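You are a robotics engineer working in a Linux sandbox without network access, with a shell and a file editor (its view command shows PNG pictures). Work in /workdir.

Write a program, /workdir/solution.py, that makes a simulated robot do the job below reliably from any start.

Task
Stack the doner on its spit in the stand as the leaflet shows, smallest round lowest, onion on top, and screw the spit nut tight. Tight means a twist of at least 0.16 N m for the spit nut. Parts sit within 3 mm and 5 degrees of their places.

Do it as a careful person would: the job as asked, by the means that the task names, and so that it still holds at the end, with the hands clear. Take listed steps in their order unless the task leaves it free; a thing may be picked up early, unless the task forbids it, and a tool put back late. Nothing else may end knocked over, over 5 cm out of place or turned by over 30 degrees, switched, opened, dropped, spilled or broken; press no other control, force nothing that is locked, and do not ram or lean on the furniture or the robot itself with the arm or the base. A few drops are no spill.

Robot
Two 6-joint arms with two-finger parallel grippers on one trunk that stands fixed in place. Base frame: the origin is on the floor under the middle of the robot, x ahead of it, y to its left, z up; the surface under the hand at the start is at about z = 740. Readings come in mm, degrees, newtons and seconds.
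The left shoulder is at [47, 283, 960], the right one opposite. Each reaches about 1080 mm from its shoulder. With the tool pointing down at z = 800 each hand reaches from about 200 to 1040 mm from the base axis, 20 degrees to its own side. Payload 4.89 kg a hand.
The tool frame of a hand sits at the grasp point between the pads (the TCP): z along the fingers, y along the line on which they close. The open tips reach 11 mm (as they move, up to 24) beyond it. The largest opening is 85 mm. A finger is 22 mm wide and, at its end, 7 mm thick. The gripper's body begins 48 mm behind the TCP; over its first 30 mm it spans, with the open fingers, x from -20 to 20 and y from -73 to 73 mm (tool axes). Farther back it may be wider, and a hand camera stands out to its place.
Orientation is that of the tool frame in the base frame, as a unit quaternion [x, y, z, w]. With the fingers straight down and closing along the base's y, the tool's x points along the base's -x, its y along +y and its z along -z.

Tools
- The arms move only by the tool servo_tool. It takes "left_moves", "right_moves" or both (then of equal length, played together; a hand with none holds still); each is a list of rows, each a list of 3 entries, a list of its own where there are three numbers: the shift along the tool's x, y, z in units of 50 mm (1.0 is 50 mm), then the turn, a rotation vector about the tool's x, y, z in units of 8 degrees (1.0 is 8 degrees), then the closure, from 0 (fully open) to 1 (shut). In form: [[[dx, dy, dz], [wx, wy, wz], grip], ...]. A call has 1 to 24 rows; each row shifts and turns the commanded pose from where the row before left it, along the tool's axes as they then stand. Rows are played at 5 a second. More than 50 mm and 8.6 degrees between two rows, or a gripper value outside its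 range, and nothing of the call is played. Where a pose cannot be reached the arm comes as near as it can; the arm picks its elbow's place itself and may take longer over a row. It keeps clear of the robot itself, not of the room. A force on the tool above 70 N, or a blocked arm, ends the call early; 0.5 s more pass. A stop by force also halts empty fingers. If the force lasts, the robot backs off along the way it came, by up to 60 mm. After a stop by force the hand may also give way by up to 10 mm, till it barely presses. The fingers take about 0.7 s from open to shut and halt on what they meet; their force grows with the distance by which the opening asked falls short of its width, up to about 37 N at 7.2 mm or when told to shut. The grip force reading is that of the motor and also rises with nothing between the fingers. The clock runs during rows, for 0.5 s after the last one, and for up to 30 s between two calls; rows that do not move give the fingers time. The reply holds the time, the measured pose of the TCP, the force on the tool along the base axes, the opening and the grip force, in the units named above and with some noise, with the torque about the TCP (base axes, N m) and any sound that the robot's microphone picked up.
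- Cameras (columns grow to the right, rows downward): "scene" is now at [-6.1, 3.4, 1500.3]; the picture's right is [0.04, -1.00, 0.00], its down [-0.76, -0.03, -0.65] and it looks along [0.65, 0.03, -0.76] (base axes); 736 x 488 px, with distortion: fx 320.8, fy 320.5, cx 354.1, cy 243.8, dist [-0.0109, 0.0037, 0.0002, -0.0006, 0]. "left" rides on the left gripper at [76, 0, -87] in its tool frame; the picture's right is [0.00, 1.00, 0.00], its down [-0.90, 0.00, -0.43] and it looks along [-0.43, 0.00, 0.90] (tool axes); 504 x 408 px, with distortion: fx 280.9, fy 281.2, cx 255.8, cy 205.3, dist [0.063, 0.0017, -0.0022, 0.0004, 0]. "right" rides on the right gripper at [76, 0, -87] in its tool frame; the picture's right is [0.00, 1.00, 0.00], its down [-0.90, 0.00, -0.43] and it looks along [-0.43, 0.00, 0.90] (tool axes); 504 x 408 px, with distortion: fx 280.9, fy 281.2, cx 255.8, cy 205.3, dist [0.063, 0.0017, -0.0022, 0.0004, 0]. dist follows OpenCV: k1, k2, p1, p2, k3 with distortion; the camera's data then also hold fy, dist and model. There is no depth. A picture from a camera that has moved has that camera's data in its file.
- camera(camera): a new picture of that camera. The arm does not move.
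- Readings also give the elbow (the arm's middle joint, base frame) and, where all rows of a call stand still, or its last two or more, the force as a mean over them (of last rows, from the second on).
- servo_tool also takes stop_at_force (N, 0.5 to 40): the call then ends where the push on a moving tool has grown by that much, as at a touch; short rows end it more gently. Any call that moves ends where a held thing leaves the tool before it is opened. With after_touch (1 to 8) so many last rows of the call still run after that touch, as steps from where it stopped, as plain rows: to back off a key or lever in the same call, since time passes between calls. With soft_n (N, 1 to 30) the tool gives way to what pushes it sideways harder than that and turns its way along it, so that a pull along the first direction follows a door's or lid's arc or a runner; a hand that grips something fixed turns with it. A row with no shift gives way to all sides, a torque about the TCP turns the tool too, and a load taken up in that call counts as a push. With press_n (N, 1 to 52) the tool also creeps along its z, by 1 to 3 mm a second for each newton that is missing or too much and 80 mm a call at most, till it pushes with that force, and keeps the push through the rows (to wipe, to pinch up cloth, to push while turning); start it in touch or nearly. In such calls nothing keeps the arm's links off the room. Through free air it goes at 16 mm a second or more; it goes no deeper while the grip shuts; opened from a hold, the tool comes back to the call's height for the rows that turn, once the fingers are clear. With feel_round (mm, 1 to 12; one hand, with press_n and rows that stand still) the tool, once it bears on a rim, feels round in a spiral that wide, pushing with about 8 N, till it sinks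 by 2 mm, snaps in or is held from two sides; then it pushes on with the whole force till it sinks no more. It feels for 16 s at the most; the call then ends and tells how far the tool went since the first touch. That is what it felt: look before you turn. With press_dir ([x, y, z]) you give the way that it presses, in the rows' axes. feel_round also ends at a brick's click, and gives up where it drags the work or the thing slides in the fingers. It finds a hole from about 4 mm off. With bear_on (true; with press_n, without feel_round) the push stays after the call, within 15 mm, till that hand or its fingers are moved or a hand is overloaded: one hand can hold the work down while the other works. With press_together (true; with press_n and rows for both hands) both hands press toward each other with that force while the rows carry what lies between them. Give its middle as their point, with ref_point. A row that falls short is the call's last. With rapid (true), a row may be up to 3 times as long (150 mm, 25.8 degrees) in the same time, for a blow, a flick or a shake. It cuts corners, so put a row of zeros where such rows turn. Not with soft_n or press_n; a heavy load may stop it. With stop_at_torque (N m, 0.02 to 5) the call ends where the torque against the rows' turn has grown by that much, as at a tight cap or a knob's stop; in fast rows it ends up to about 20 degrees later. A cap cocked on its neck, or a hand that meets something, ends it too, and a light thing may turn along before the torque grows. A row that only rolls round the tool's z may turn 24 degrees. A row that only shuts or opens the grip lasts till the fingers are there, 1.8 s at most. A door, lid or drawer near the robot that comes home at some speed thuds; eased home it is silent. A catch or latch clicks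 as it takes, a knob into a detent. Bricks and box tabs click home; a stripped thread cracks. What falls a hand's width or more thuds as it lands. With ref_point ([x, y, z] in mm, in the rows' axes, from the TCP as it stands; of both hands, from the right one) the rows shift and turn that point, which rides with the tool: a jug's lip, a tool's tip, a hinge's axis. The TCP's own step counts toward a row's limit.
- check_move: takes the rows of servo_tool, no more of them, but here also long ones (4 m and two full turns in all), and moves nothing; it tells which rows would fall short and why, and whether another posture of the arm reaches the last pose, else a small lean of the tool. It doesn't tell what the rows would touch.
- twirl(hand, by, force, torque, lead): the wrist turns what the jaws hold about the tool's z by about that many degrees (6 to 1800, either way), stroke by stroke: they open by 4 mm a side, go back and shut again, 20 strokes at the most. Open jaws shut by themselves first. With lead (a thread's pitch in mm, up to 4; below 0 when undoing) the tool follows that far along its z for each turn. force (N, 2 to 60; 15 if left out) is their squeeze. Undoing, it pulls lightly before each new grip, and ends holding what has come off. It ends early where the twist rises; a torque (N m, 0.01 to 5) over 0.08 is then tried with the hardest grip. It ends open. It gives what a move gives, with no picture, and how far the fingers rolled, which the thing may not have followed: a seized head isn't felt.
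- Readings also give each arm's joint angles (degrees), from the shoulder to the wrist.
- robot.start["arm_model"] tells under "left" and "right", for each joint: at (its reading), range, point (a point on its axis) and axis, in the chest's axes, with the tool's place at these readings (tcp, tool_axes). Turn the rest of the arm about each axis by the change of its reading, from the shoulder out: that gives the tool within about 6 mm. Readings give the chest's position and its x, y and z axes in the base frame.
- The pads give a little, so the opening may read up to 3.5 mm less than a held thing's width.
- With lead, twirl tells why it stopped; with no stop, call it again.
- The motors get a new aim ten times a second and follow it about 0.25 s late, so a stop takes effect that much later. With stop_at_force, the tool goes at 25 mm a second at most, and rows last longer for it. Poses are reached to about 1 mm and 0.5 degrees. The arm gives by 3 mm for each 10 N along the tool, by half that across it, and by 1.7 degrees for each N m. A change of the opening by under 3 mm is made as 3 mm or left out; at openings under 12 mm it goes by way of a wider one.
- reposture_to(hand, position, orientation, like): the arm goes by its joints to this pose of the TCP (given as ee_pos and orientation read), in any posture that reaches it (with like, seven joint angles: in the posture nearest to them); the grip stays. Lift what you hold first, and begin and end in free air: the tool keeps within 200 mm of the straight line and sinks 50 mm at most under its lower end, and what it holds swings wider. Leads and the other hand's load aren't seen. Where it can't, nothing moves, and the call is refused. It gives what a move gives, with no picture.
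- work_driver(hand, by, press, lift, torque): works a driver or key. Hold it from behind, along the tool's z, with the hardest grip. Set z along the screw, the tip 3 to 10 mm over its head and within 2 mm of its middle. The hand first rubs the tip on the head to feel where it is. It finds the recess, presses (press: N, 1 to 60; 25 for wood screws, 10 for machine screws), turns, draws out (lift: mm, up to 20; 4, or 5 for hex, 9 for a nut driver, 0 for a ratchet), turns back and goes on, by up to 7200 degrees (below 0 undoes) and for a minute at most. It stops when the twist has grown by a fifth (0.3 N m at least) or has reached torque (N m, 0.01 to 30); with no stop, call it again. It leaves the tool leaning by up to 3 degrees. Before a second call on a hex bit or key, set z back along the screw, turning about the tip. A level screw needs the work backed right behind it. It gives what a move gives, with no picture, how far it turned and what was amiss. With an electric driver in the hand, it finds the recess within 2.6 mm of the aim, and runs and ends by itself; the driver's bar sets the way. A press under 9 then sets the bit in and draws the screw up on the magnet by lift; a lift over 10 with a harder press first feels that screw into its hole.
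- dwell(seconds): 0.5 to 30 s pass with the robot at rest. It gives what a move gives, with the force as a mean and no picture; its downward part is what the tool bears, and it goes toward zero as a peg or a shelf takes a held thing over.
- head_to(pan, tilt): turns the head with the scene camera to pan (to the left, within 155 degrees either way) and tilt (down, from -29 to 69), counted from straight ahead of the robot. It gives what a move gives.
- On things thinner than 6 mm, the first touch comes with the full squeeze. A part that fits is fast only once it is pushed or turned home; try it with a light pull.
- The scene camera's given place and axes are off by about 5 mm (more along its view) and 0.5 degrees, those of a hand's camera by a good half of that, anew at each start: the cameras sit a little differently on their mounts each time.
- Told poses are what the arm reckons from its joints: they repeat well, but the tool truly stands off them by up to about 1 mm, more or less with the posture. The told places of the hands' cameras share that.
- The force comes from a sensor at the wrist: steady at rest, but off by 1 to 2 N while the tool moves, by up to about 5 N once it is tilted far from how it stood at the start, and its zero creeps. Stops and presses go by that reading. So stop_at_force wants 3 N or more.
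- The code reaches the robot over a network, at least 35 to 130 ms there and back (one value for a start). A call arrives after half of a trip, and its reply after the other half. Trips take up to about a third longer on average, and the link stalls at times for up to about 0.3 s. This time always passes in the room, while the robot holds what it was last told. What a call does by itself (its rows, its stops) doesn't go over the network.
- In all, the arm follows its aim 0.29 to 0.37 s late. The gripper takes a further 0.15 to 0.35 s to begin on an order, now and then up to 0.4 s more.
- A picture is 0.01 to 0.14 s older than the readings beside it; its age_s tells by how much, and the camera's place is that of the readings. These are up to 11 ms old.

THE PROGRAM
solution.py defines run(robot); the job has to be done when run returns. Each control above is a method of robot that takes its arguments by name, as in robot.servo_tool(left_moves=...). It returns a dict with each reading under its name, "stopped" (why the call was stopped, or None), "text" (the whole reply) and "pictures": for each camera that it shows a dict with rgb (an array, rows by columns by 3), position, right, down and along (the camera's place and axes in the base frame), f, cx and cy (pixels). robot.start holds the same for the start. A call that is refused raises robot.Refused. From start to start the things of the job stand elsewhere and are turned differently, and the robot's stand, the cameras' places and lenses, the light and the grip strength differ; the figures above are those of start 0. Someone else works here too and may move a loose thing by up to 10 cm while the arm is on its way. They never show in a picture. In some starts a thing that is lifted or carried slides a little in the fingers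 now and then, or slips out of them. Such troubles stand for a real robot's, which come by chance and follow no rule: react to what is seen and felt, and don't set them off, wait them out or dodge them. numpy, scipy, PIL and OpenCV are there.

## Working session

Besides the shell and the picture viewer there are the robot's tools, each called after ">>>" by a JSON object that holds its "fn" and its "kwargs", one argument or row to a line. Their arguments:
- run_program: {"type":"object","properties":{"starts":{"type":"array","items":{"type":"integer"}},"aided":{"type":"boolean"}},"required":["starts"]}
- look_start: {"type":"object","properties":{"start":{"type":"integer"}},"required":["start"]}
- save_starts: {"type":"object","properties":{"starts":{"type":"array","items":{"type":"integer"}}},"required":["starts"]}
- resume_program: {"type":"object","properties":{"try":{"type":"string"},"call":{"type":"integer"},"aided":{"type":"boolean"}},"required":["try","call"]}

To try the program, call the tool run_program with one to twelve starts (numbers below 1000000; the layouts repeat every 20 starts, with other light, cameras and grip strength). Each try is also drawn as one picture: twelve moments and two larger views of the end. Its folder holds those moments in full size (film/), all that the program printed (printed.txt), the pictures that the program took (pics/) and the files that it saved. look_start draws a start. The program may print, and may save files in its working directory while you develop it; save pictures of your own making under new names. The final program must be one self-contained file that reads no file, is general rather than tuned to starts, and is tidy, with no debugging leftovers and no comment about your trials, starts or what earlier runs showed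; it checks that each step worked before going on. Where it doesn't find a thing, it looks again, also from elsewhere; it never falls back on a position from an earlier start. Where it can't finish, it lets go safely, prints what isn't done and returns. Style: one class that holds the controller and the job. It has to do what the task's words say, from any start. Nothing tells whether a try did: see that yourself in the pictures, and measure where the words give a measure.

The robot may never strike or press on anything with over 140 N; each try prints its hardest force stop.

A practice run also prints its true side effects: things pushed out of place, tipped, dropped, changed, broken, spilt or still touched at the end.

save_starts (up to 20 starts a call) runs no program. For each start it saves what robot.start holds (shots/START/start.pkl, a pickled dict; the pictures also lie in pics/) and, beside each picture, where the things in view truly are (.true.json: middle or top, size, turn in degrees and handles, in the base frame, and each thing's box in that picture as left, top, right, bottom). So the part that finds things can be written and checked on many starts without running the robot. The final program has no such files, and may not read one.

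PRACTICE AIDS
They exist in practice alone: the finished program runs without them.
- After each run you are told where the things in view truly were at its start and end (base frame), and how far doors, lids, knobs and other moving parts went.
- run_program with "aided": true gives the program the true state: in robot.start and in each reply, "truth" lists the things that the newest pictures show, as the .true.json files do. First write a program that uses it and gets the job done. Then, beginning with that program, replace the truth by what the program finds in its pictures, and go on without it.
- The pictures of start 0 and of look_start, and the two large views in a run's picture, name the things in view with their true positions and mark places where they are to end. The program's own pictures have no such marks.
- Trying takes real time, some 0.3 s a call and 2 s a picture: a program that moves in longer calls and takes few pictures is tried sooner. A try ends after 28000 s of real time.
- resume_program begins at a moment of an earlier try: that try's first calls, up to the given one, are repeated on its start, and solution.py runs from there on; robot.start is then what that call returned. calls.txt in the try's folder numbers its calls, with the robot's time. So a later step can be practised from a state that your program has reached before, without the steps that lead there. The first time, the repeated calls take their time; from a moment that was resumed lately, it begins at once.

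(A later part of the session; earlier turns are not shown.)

>>> {"fn": "run_program", "kwargs": {
  "starts": [0,1,5,8,9,10,11,14,17,19],
  "aided": true
}}

```text
start 0: the program ran to its end; ended at 342 s after 273 calls; force stops 0; side effects: dn plate is still touched; picture: runs/012_start0/film.png
truly, at the start (base frame, mm): doner spit middle [517.0, -25.0, 768.0], turned 86.0 degrees; spit plate middle [680.0, 157.0, 795.0], turned -4.0 degrees; small lamb round middle [689.0, 281.0, 789.0], turned -4.0 degrees; small chicken round middle [644.0, -350.0, 795.0], turned -4.0 degrees; medium lamb round middle [653.0, -226.0, 801.0], turned -4.0 degrees; medium chicken round middle [694.0, 343.0, 807.0], turned -4.0 degrees; large lamb round middle [685.0, 219.0, 813.0], turned -4.0 degrees; large chicken round middle [648.0, -288.0, 819.0], turned -4.0 degrees; cored onion half middle [494.0, -298.0, 753.0], turned 0.0 degrees; spit nut middle [683.0, -137.0, 754.0], turned -92.0 degrees; leaflet middle [909.0, -159.0, 873.0], turned -82.0 degrees
truly, at the end (base frame, mm): doner spit middle [697.0, -29.0, 865.0], turned -4.0 degrees; spit plate middle [591.0, 360.0, 1035.0], turned 178.0 degrees; small lamb round middle [689.0, 281.0, 789.0], turned -4.0 degrees; small chicken round middle [644.0, -350.0, 795.0], turned -4.0 degrees; medium lamb round middle [653.0, -226.0, 801.0], turned -4.0 degrees; medium chicken round middle [694.0, 343.0, 807.0], turned -4.0 degrees; large lamb round middle [685.0, 219.0, 813.0], turned -4.0 degrees; large chicken round middle [648.0, -288.0, 819.0], turned -4.0 degrees; cored onion half middle [494.0, -298.0, 753.0], turned 0.0 degrees; spit nut middle [683.0, -137.0, 754.0], turned -92.0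 degrees
                                                                                                                                                                                                                                                                                                                                                                                                                                                                                                                                                                                                                                                                                                                                                                                                                                                                                                                                                                                                                                                                                                                                                                                                                                                                                                                                                                                                                                                                                                                                                                                                                                                                                                                                                                                                                                                                                                                                                                                                                                                                                                                                                                                                                                                                                                                                                                                                                                                                                       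                                                                                                           |

start 1: the program ran to its end; ended at 387 s after 248 calls; force stops 0; side effects: none; picture: runs/012_start1/film.png
truly, at the start (base frame, mm): doner spit middle [578.0, -8.0, 768.0], turned 97.0 degrees; spit plate middle [704.0, 201.0, 795.0], turned 7.0 degrees; small lamb round middle [690.0, 324.0, 789.0], turned 7.0 degrees; small chicken round middle [764.0, -304.0, 795.0], turned 7.0 degrees; medium lamb round middle [749.0, -180.0, 801.0], turned 7.0 degrees; medium chicken round middle [683.0, 386.0, 807.0], turned 7.0 degrees; large lamb round middle [697.0, 263.0, 813.0], turned 7.0 degrees; large chicken round middle [756.0, -242.0, 819.0], turned 7.0 degrees; cored onion half middle [699.0, -384.0, 753.0], turned -84.0 degrees; spit nut middle [627.0, -271.0, 754.0], turned 100.0 degrees
truly, at the end (base frame, mm): doner spit middle [756.0, 22.0, 865.0], turned 6.0 degrees; spit plate middle [755.0, 22.0, 806.0], turned 31.0 degrees; small lamb round middle [756.0, 23.0, 819.0], turned 39.0 degrees; small chicken round middle [756.0, 21.0, 841.0], turned -29.0 degrees; medium lamb round middle [755.0, 21.0, 863.0], turned -15.0 degrees; medium chicken round middle [755.0, 23.0, 885.0], turned 25.0 degrees; large lamb round middle [731.0, 171.0, 777.0], turned 101.0 degrees; large chicken round middle [756.0, -242.0, 819.0], turned 7.0 degrees; cored onion half middle [699.0, -384.0, 753.0], turned -84.0 degrees; spit nut middle [627.0, -271.0, 754.0], turned 100.0 degrees
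                                                                                                                                                                                                                                                                                                                                                                                                                                                                                                                                                                                                                                                                                                                                                                                                                                                                                                                                                                                                                                                                                                                                                                                                                                                                                                                                                                                                                                                                                                                                                                                                                                                                                                                                                                                                                                                                                                                                                                                                                                                                                                                                                                                                                                                                                                                                                                                                                                                                                                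                                                                                                  |

start 5: the program ran to its end; ended at 575 s after 347 calls; force stops 0; side effects: none; picture: runs/012_start5/film.png
truly, at the start (base frame, mm): doner spit middle [587.0, -7.0, 768.0], turned 90.0 degrees; spit plate middle [736.0, 186.0, 795.0], turned 0.0 degrees; small lamb round middle [736.0, 310.0, 789.0], turned 0.0 degrees; small chicken round middle [739.0, -322.0, 795.0], turned 0.0 degrees; medium lamb round middle [738.0, -198.0, 801.0], turned 0.0 degrees; medium chicken round middle [735.0, 372.0, 807.0], turned 0.0 degrees; large lamb round middle [736.0, 248.0, 813.0], turned 0.0 degrees; large chicken round middle [738.0, -260.0, 819.0], turned 0.0 degrees; cored onion half middle [688.0, -402.0, 753.0], turned 71.0 degrees; spit nut middle [895.0, -343.0, 754.0], turned -98.0 degrees
truly, at the end (base frame, mm): doner spit middle [767.0, 3.0, 865.0], turned -4.0 degrees; spit plate middle [767.0, 2.0, 806.0], turned 17.0 degrees; small lamb round middle [767.0, 3.0, 818.0], turned 28.0 degrees; small chicken round middle [766.0, 2.0, 840.0], turned -40.0 degrees; medium lamb round middle [767.0, 2.0, 862.0], turned -29.0 degrees; medium chicken round middle [768.0, 3.0, 884.0], turned 17.0 degrees; large lamb round middle [766.0, 3.0, 906.0], turned 0.0 degrees; large chicken round middle [767.0, 2.0, 928.0], turned -2.0 degrees; cored onion half middle [767.0, 2.0, 952.0], turned 112.0 degrees; spit nut middle [767.0, 3.0, 982.0], turned 22.0 degrees
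                                                                                                                                                                                                                                                                                                                                                                                                                                                                                                                                                                                                                                                                                                                                                                                                                                                                                                                                                                                                                                                                                                                                                                                                                                                                                                                                                                                                                                                                                                                                                                                                                                                                                                                                                                                                                                                                                                                                                                                                                                                                                                                                                                                                                                                                                                                                                                                                                                                                                                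                                                                                                  |

start 8: the program ran to its end; ended at 368 s after 230 calls; force stops 0; side effects: none; picture: runs/012_start8/film.png
truly, at the start (base frame, mm): doner spit middle [458.0, -23.0, 768.0], turned 91.0 degrees; spit plate middle [605.0, 171.0, 795.0], turned 1.0 degrees; small lamb round middle [604.0, 295.0, 789.0], turned 1.0 degrees; small chicken round middle [611.0, -337.0, 795.0], turned 1.0 degrees; medium lamb round middle [610.0, -213.0, 801.0], turned 1.0 degrees; medium chicken round middle [603.0, 357.0, 807.0], turned 1.0 degrees; large lamb round middle [605.0, 233.0, 813.0], turned 1.0 degrees; large chicken round middle [611.0, -275.0, 819.0], turned 1.0 degrees; cored onion half middle [780.0, -37.0, 753.0], turned -129.0 degrees; spit nut middle [452.0, -186.0, 754.0], turned -93.0 degrees; leaflet middle [967.0, -67.0, 873.0], turned -82.0 degrees
truly, at the end (base frame, mm): doner spit middle [638.0, -12.0, 865.0], turned 1.0 degrees; spit plate middle [639.0, -13.0, 806.0], turned 25.0 degrees; small lamb round middle [640.0, -12.0, 819.0], turned 32.0 degrees; small chicken round middle [639.0, -13.0, 840.0], turned -28.0 degrees; medium lamb round middle [637.0, -13.0, 862.0], turned -22.0 degrees; medium chicken round middle [637.0, -13.0, 884.0], turned 17.0 degrees; large lamb round middle [637.0, -11.0, 906.0], turned 1.0 degrees; large chicken round middle [637.0, -13.0, 928.0], turned 3.0 degrees; cored onion half middle [780.0, -37.0, 753.0], turned -129.0 degrees; spit nut middle [452.0, -186.0, 754.0], turned -93.0 degrees
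                                                                                                                                                                                                                                                                                                                                                                                                                                                                                                                                                                                                                                                                                                                                                                                                                                                                                                                                                                                                                                                                                                                                                                                                                                                                                                                                                                                                                                                                                                                                                                                                                                                                                                                                                                                                                                                                                                                                                                                                                                                                                                                                                                                                                                                                                                                                                                                                                                                                                                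                                                                                                  |

start 9: the program ran to its end; ended at 331 s after 205 calls; force stops 0; side effects: none; picture: runs/012_start9/film.png
truly, at the start (base frame, mm): doner spit middle [575.0, 63.0, 768.0], turned 95.0 degrees; spit plate middle [709.0, 267.0, 795.0], turned 5.0 degrees; small lamb round middle [699.0, 391.0, 789.0], turned 5.0 degrees; small chicken round middle [750.0, -239.0, 795.0], turned 5.0 degrees; medium lamb round middle [740.0, -116.0, 801.0], turned 5.0 degrees; medium chicken round middle [694.0, 452.0, 807.0], turned 5.0 degrees; large lamb round middle [704.0, 329.0, 813.0], turned 5.0 degrees; large chicken round middle [745.0, -177.0, 819.0], turned 5.0 degrees; cored onion half middle [678.0, -39.0, 753.0], turned 21.0 degrees; spit nut middle [647.0, -281.0, 754.0], turned 159.0 degrees; leaflet middle [1022.0, 148.0, 873.0], turned -101.0 degrees
truly, at the end (base frame, mm): doner spit middle [754.0, 86.0, 865.0], turned 5.0 degrees; spit plate middle [755.0, 85.0, 806.0], turned 30.0 degrees; small lamb round middle [756.0, 85.0, 818.0], turned 35.0 degrees; small chicken round middle [755.0, 85.0, 838.0], turned -25.0 degrees; medium lamb round middle [755.0, 85.0, 860.0], turned -18.0 degrees; medium chicken round middle [755.0, 85.0, 882.0], turned 22.0 degrees; large lamb round middle [753.0, 86.0, 904.0], turned 7.0 degrees; large chicken round middle [745.0, -177.0, 819.0], turned 5.0 degrees; cored onion half middle [678.0, -39.0, 753.0], turned 21.0 degrees; spit nut middle [647.0, -281.0, 754.0], turned 159.0 degrees
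                                                                                                                                                                                                                                                                                                                                                                                                                                                                                                                                                                                                                                                                                                                                                                                                                                                                                                                                                                                                                                                                                                                                                                                                                                                                                                                                                                                                                                                                                                                                                                                                                                                                                                                                                                                                                                                                                                                                                                                                                                                                                                                                                                                                                                                                                                                                                                                                                                                                                                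                                                                                                  |

start 10: the program ran to its end; ended at 28 s after 18 calls; force stops 0; side effects: none; picture: runs/012_start10/film.png
truly, at the start (base frame, mm): doner spit middle [495.0, -183.0, 768.0], turned 87.0 degrees; spit plate middle [655.0, 2.0, 795.0], turned -3.0 degrees; small lamb round middle [662.0, 126.0, 789.0], turned -3.0 degrees; small chicken round middle [627.0, -505.0, 795.0], turned -3.0 degrees; medium lamb round middle [634.0, -382.0, 801.0], turned -3.0 degrees; medium chicken round middle [666.0, 187.0, 807.0], turned -3.0 degrees; large lamb round middle [659.0, 64.0, 813.0], turned -3.0 degrees; large chicken round middle [631.0, -444.0, 819.0], turned -3.0 degrees; cored onion half middle [462.0, -593.0, 753.0], turned -139.0 degrees; spit nut middle [785.0, -526.0, 754.0], turned 105.0 degrees; leaflet middle [859.0, -57.0, 873.0], turned -90.0 degrees
truly, at the end (base frame, mm): doner spit middle [495.0, -183.0, 768.0], turned 87.0 degrees; spit plate middle [655.0, 2.0, 795.0], turned -3.0 degrees; small chicken round middle [627.0, -505.0, 795.0], turned -3.0 degrees; medium lamb round middle [634.0, -382.0, 801.0], turned -3.0 degrees; large lamb round middle [659.0, 64.0, 813.0], turned -3.0 degrees; large chicken round middle [631.0, -444.0, 819.0], turned -3.0 degrees; cored onion half middle [462.0, -593.0, 753.0], turned -139.0 degrees; spit nut middle [785.0, -526.0, 754.0], turned 105.0 degrees; leaflet middle [859.0, -57.0, 873.0], turned -90.0 degrees
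                                                                                                                                                                                                                                                                                                                                                                                                                                                                                                                                                                                                                                                                                                                                                                                                                                                                                                                                                                                                                                                                                                                                                                                                                                                                                                                                                                                                                                                                                                                                                                                                                                                                                                                                                                                                                                                                                                                                                                                                                                                                                                                                                                                                                                                                                                                                                                                                                                                                                                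                                                                                                  |

start 11: the program ran to its end; ended at 455 s after 285 calls; force stops 0; side effects: dn nut is still touched; picture: runs/012_start11/film.png
truly, at the start (base frame, mm): doner spit middle [455.0, 52.0, 768.0], turned 92.0 degrees; spit plate middle [598.0, 249.0, 795.0], turned 2.0 degrees; small lamb round middle [594.0, 373.0, 789.0], turned 2.0 degrees; small chicken round middle [615.0, -258.0, 795.0], turned 2.0 degrees; medium lamb round middle [611.0, -134.0, 801.0], turned 2.0 degrees; medium chicken round middle [592.0, 435.0, 807.0], turned 2.0 degrees; large lamb round middle [596.0, 311.0, 813.0], turned 2.0 degrees; large chicken round middle [613.0, -196.0, 819.0], turned 2.0 degrees; cored onion half middle [603.0, -42.0, 753.0], turned -22.0 degrees; spit nut middle [639.0, -314.0, 754.0], turned -29.0 degrees
truly, at the end (base frame, mm): doner spit middle [634.0, 66.0, 865.0], turned 2.0 degrees; spit plate middle [635.0, 66.0, 806.0], turned 27.0 degrees; small lamb round middle [636.0, 66.0, 819.0], turned 35.0 degrees; small chicken round middle [635.0, 65.0, 841.0], turned -28.0 degrees; medium lamb round middle [634.0, 66.0, 863.0], turned -21.0 degrees; medium chicken round middle [635.0, 66.0, 885.0], turned 21.0 degrees; large lamb round middle [633.0, 67.0, 907.0], turned 4.0 degrees; large chicken round middle [635.0, 66.0, 929.0], turned 4.0 degrees; cored onion half middle [634.0, 66.0, 953.0], turned -36.0 degrees; spit nut middle [634.0, 67.0, 1010.0], turned 136.0 degrees; leaflet middle [951.0, 110.0, 873.0], turned -107.0 degrees
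                                                                                                                                                                                                                                                                                                                                                                                                                                                                                                                                                                                                                                                                                                                                                                                                                                                                                                                                                                                                                                                                                                                                                                                                                                                                                                                                                                                                                                                                                                                                                                                                                                                                                                                                                                                                                                                                                                                                                                                                                                                                                                                                                                                                                                                                                                                                                                                                                                                                                                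                                                                                                  |

start 14: the program ran to its end; ended at 18 s after 9 calls; force stops 0; side effects: none; picture: runs/012_start14/film.png
truly, at the start (base frame, mm): doner spit middle [584.0, -205.0, 768.0], turned 85.0 degrees; spit plate middle [749.0, -24.0, 795.0], turned -5.0 degrees; small lamb round middle [758.0, 99.0, 789.0], turned -5.0 degrees; small chicken round middle [708.0, -531.0, 795.0], turned -5.0 degrees; medium lamb round middle [718.0, -407.0, 801.0], turned -5.0 degrees; medium chicken round middle [763.0, 161.0, 807.0], turned -5.0 degrees; large lamb round middle [753.0, 37.0, 813.0], turned -5.0 degrees; large chicken round middle [713.0, -469.0, 819.0], turned -5.0 degrees; cored onion half middle [731.0, -337.0, 753.0], turned 103.0 degrees; spit nut middle [870.0, -282.0, 754.0], turned 167.0 degrees
truly, at the end (base frame, mm): doner spit middle [584.0, -205.0, 768.0], turned 85.0 degrees; spit plate middle [749.0, -24.0, 795.0], turned -5.0 degrees; small lamb round middle [758.0, 99.0, 789.0], turned -5.0 degrees; small chicken round middle [708.0, -531.0, 795.0], turned -5.0 degrees; medium lamb round middle [718.0, -407.0, 801.0], turned -5.0 degrees; medium chicken round middle [763.0, 161.0, 807.0], turned -5.0 degrees; large lamb round middle [753.0, 37.0, 813.0], turned -5.0 degrees; large chicken round middle [713.0, -469.0, 819.0], turned -5.0 degrees; cored onion half middle [731.0, -337.0, 753.0], turned 103.0 degrees; spit nut middle [870.0, -282.0, 754.0], turned 167.0 degrees
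                                                                                                                                                                                                                                                                                                                                                                                                                                                                                                                                                                                                                                                                                                                                                                                                                                                                                                                                                                                                                                                                                                                                                                                                                                                                                                                                                                                                                                                                                                                                                                                                                                                                                                                                                                                                                                                                                                                                                                                                                                                                                                                                                                                                                                                                                                                                                                                                                                                                                                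                                                                                                  |

start 17: the program ran to its end; ended at 29 s after 18 calls; force stops 0; side effects: none; picture: runs/012_start17/film.png
truly, at the start (base frame, mm): doner spit middle [641.0, -67.0, 768.0], turned 95.0 degrees; spit plate middle [773.0, 138.0, 795.0], turned 5.0 degrees; small lamb round middle [762.0, 262.0, 789.0], turned 5.0 degrees; small chicken round middle [818.0, -368.0, 795.0], turned 5.0 degrees; medium lamb round middle [807.0, -244.0, 801.0], turned 5.0 degrees; medium chicken round middle [757.0, 324.0, 807.0], turned 5.0 degrees; large lamb round middle [768.0, 200.0, 813.0], turned 5.0 degrees; large chicken round middle [813.0, -306.0, 819.0], turned 5.0 degrees; cored onion half middle [731.0, -157.0, 753.0], turned -135.0 degrees; spit nut middle [623.0, -369.0, 754.0], turned 155.0 degrees
truly, at the end (base frame, mm): doner spit middle [641.0, -67.0, 768.0], turned 95.0 degrees; spit plate middle [773.0, 138.0, 795.0], turned 5.0 degrees; small chicken round middle [818.0, -368.0, 795.0], turned 5.0 degrees; medium lamb round middle [807.0, -244.0, 801.0], turned 5.0 degrees; large chicken round middle [813.0, -306.0, 819.0], turned 5.0 degrees; cored onion half middle [731.0, -157.0, 753.0], turned -135.0 degrees; spit nut middle [623.0, -369.0, 754.0], turned 155.0 degrees
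                                                                                                                                                                                                                                                                                                                                                                                                                                                                                                                                                                                                                                                                                                                                                                                                                                                                                                                                                                                                                                                                                                                                                                                                                                                                                                                                                                                                                                                                                                                                                                                                                                                                                                                                                                                                                                                                                                                                                                                                                                                                                                                                                                                                                                                                                                                                                                                                                                                                                                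                                                                                                  |

start 19: the program ran to its end; ended at 625 s after 374 calls; force stops 0; side effects: none; picture: runs/012_start19/film.png
truly, at the start (base frame, mm): doner spit middle [478.0, 27.0, 768.0], turned 89.0 degrees; spit plate middle [633.0, 216.0, 795.0], turned -1.0 degrees; small lamb round middle [636.0, 340.0, 789.0], turned -1.0 degrees; small chicken round middle [620.0, -292.0, 795.0], turned -1.0 degrees; medium lamb round middle [623.0, -168.0, 801.0], turned -1.0 degrees; medium chicken round middle [638.0, 402.0, 807.0], turned -1.0 degrees; large lamb round middle [634.0, 278.0, 813.0], turned -1.0 degrees; large chicken round middle [622.0, -230.0, 819.0], turned -1.0 degrees; cored onion half middle [472.0, -163.0, 753.0], turned 46.0 degrees; spit nut middle [560.0, 16.0, 754.0], turned -85.0 degrees
truly, at the end (base frame, mm): doner spit middle [658.0, 32.0, 865.0], turned -5.0 degrees; spit plate middle [659.0, 31.0, 806.0], turned 16.0 degrees; small lamb round middle [659.0, 31.0, 818.0], turned 38.0 degrees; small chicken round middle [659.0, 30.0, 840.0], turned -38.0 degrees; medium lamb round middle [658.0, 31.0, 862.0], turned -28.0 degrees; medium chicken round middle [658.0, 31.0, 884.0], turned -1.0 degrees; large lamb round middle [658.0, 32.0, 906.0], turned -5.0 degrees; large chicken round middle [659.0, 31.0, 928.0], turned -6.0 degrees; cored onion half middle [659.0, 31.0, 952.0], turned 161.0 degrees; spit nut middle [658.0, 32.0, 982.0], turned -8.0 degrees
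                                                                                                                                                                                                                                                                                                                                                                                                                                                                                                                                                                                                                                                                                                                                                                                                                                                                                                                                                                                                                                                                                                                                                                                                                                                                                                                                                                                                                                                                                                                                                                                                                                                                                                                                                                                                                                                                                                                                                                                                                                                                                                                                                                                                                                                                                                                                                                                                                                                                                                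                                                                                                  |
```

```bash
cd /workdir; ls runs | tail -15; for s in 0 1 5 8 9 10 11 14 17 19; do echo "=== $s"; grep -a "stopping\|MOVE FAILED\|trying again\|SOUND\|twist" runs/012_start$s/printed.txt | cut -c1-220 | head -20; done
```

```text
009_start3
010_start3
011_start19
011_start3
011_start8
012_start0
012_start1
012_start10
012_start11
012_start14
012_start17
012_start19
012_start5
012_start8
012_start9
=== 0
stopping: the plate does not go into its place
=== 1
the large lamb round slipped out of the fingers; trying again
the left hand did not get hold of the large lamb round; trying again
the left hand did not get hold of the large lamb round; trying again
the left hand did not get hold of the large lamb round; trying again
the left hand did not get hold of the large lamb round; trying again
stopping: the large lamb round could not be put in its place
=== 5
[ 452.6   666]    right twist [767.4, 2.1, 1006.4] F [-0.3, 0.1, 0.5] T [0.0, -0.06, 0.0] w 41.0 32.1 
[ 452.6   666]    twist 0.0 [-0.3, 0.1, 0.5] -160.0
[ 457.9   708]    right twist [767.5, 2.2, 1005.0] F [0.2, -0.2, -0.1] T [-0.02, 0.01, 0.01] w 41.0 32.5 
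[ 457.9   708]    twist 0.01 [0.2, -0.2, -0.1] 140.2
[ 466.8   738]    right twist [767.5, 2.4, 1005.2] F [-0.2, 0.9, -0.5] T [-0.13, -0.03, 0.0] w 41.0 32.4 
[ 466.8   738]    twist 0.0 [-0.2, 0.9, -0.5] -160.2
[ 472.5   777]    right twist [767.2, 2.4, 1004.1] F [0.8, 0.3, -0.2] T [-0.06, 0.11, -0.01] w 41.0 33.1 
[ 472.5   777]    twist -0.01 [0.8, 0.3, -0.2] 140.0
[ 481.2   806]    right twist [767.4, 2.0, 1003.8] F [0.0, 0.5, 0.1] T [-0.08, 0.0, -0.02] w 41.0 32.0 
[ 481.2   806]    twist -0.02 [0.0, 0.5, 0.1] -160.1
[ 486.4   843]    right twist [767.5, 2.2, 1002.4] F [1.1, 0.5, -0.4] T [-0.04, 0.15, -0.01] w 41.0 32.4 
[ 486.4   843]    twist -0.01 [1.1, 0.5, -0.4] 140.1
[ 495.1   871]    right twist [767.5, 2.3, 1002.4] F [0.7, 0.3, -0.4] T [-0.08, 0.08, -0.01] w 41.0 32.4 
[ 495.1   871]    twist -0.01 [0.7, 0.3, -0.4] -160.1
[ 500.8   910]    right twist [767.5, 2.5, 1001.1] F [0.8, 1.1, 0.0] T [-0.18, 0.11, -0.01] w 41.0 32.1 
[ 500.8   910]    twist -0.01 [0.8, 1.1, 0.0] 140.0
[ 509.6   938]    right twist [767.3, 2.4, 1000.9] F [0.1, 0.4, 0.1] T [-0.07, 0.02, -0.01] w 41.0 32.4 
[ 509.6   938]    twist -0.01 [0.1, 0.4, 0.1] -159.8
[ 514.1   968]    right twist [767.3, 2.5, 999.6] F [0.8, 0.4, -0.7] T [-0.08, 0.12, -0.02] w 41.0 31.8 
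[ 514.1   968]    twist -0.02 [0.8, 0.4, -0.7] 140.0
=== 8
[ 362.1   525] MOVE FAILED approach pick_loose [ 893.39  -42.87 1040.  ] [792.9, -126.0, 1044.1] [11.3, 63.7, 0.0, 2.9, 51.9, 87.4, 9.9] n: row 11 (row 11: joint 3 at its end (1 is at the shoulder); short by 4.0 mm and 0
stopping: the right hand did not get to its goal: out of reach
=== 9
stopping: the large lamb round does not sit in its place
=== 10
[  25.9    24] MOVE FAILED look_at calibrate [ 540.97 -247.88  936.38] [546.5, -234.2, 929.2] [51.7, 68.9, 0.0, 13.6, -65.3, -117.2, -34.8] ght_joint angles: [-35.0, -8.0, 0.0, 109.5, 101.5, 90.2, -32.2]
stopping: the left hand did not get to its goal: out of reach
[  28.0    25] MOVE FAILED park retreat [ 526.22  202.61 1060.  ] [519.7, -229.5, 969.2] [53.2, 63.7, 0.0, 18.2, -66.6, -118.0, -33.3]  0.0
=== 11
[ 451.6   685] MOVE FAILED lower set_on_top [ 636.25   72.74 1031.21] [635.9, 71.6, 1022.7] [36.3, 66.7, 0.0, 1.6, 44.8, 109.1, -36.9] r as the arm can: row 1 (row 1: joint 3 at its end (1 is at the shoulder); short by 9
stopping: the right hand did not get to its goal: out of reach
[ 455.1   689] MOVE FAILED shift retreat [ 640.28   91.12 1057.34] [635.2, 72.1, 1024.6] [36.4, 66.8, 0.0, 1.1, 44.6, 109.0, -36.6]  as the arm can: row 1 (row 1: joint 3 at its end (1 is at the shoulder); short by 11.0 
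=== 14
[  12.5    10] MOVE FAILED look_at calibrate [ 654.9  -198.33  965.22] [651.6, -173.3, 995.3] [44.0, 68.9, 0.0, 5.2, -64.7, -119.1, 29.0] joint angles: [-31.7, 3.6, 0.0, 98.4, 102.2, 89.8, -28.1]
stopping: the left hand did not get to its goal: out of reach
=== 17
[  27.1    24] MOVE FAILED look_at calibrate [ 691.96 -119.36  936.38] [693.5, -110.7, 932.5] [37.6, 71.1, 0.0, 8.0, -67.3, -114.5, -42.3] _joint angles: [-13.2, 19.9, 0.0, 78.5, 98.6, 89.9, -18.8]
stopping: the left hand did not get to its goal: out of reach
[  29.3    26] MOVE FAILED park retreat [ 614.17  324.6  1060.  ] [666.0, -109.7, 980.9] [39.0, 63.3, 0.0, 16.9, -66.1, -115.2, -41.0] joint angles: [-13.2, 20.0, 0.0, 78.5, 98.5, 89.9, -18.8]
=== 19
the medium chicken round slipped out of the fingers; trying again
[ 497.0   750]    right twist [658.8, 31.4, 1006.2] F [-0.5, -0.3, 0.7] T [0.06, -0.07, -0.03] w 41.2 39.2 
[ 497.0   750]    twist -0.03 [-0.5, -0.3, 0.7] -159.8
[ 502.1   787]    right twist [658.4, 30.9, 1005.1] F [0.5, -0.1, 0.2] T [-0.02, -0.18, -0.02] w 41.2 39.1 
[ 502.1   787]    twist -0.02 [0.5, -0.1, 0.2] 140.2
[ 510.9   821]    right twist [658.3, 31.2, 1004.8] F [-0.3, -0.7, 0.9] T [0.08, -0.04, -0.03] w 41.2 39.2 
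[ 510.9   821]    twist -0.03 [-0.3, -0.7, 0.9] -159.8
[ 516.7   864]    right twist [658.8, 30.5, 1003.6] F [0.4, -0.6, 0.2] T [0.03, -0.21, -0.03] w 41.2 39.5 
[ 516.7   864]    twist -0.03 [0.4, -0.6, 0.2] 140.1
[ 525.8   897]    right twist [658.7, 31.3, 1003.6] F [-0.3, -0.3, 0.5] T [0.04, -0.07, -0.03] w 41.2 39.6 
[ 525.8   897]    twist -0.03 [-0.3, -0.3, 0.5] -159.9
[ 531.6   937]    right twist [657.8, 31.4, 1002.5] F [0.4, -0.3, 0.6] T [0.0, -0.15, -0.03] w 41.2 39.8 
[ 531.6   937]    twist -0.03 [0.4, -0.3, 0.6] 140.3
[ 540.8   968]    right twist [658.0, 31.6, 1002.4] F [-1.0, -0.2, 0.9] T [0.02, -0.15, -0.02] w 41.2 39.7 
[ 540.8   968]    twist -0.02 [-1.0, -0.2, 0.9] -160.1
[ 545.7  1000]    right twist [658.1, 31.1, 1001.3] F [-0.5, 0.5, 0.8] T [-0.03, -0.04, -0.03] w 41.2 39.8 
[ 545.7  1000]    twist -0.03 [-0.5, 0.5, 0.8] 139.7
[ 554.7  1028]    right twist [658.2, 31.2, 1001.2] F [-0.8, -0.2, 0.3] T [0.05, -0.13, -0.03] w 41.2 39.4 
[ 554.7  1028]    twist -0.03 [-0.8, -0.2, 0.3] -159.8
[ 560.0  1064]    right twist [658.3, 31.3, 999.8] F [-0.8, -0.5, 0.3] T [0.06, -0.1, -0.04] w 41.2 39.2 
```

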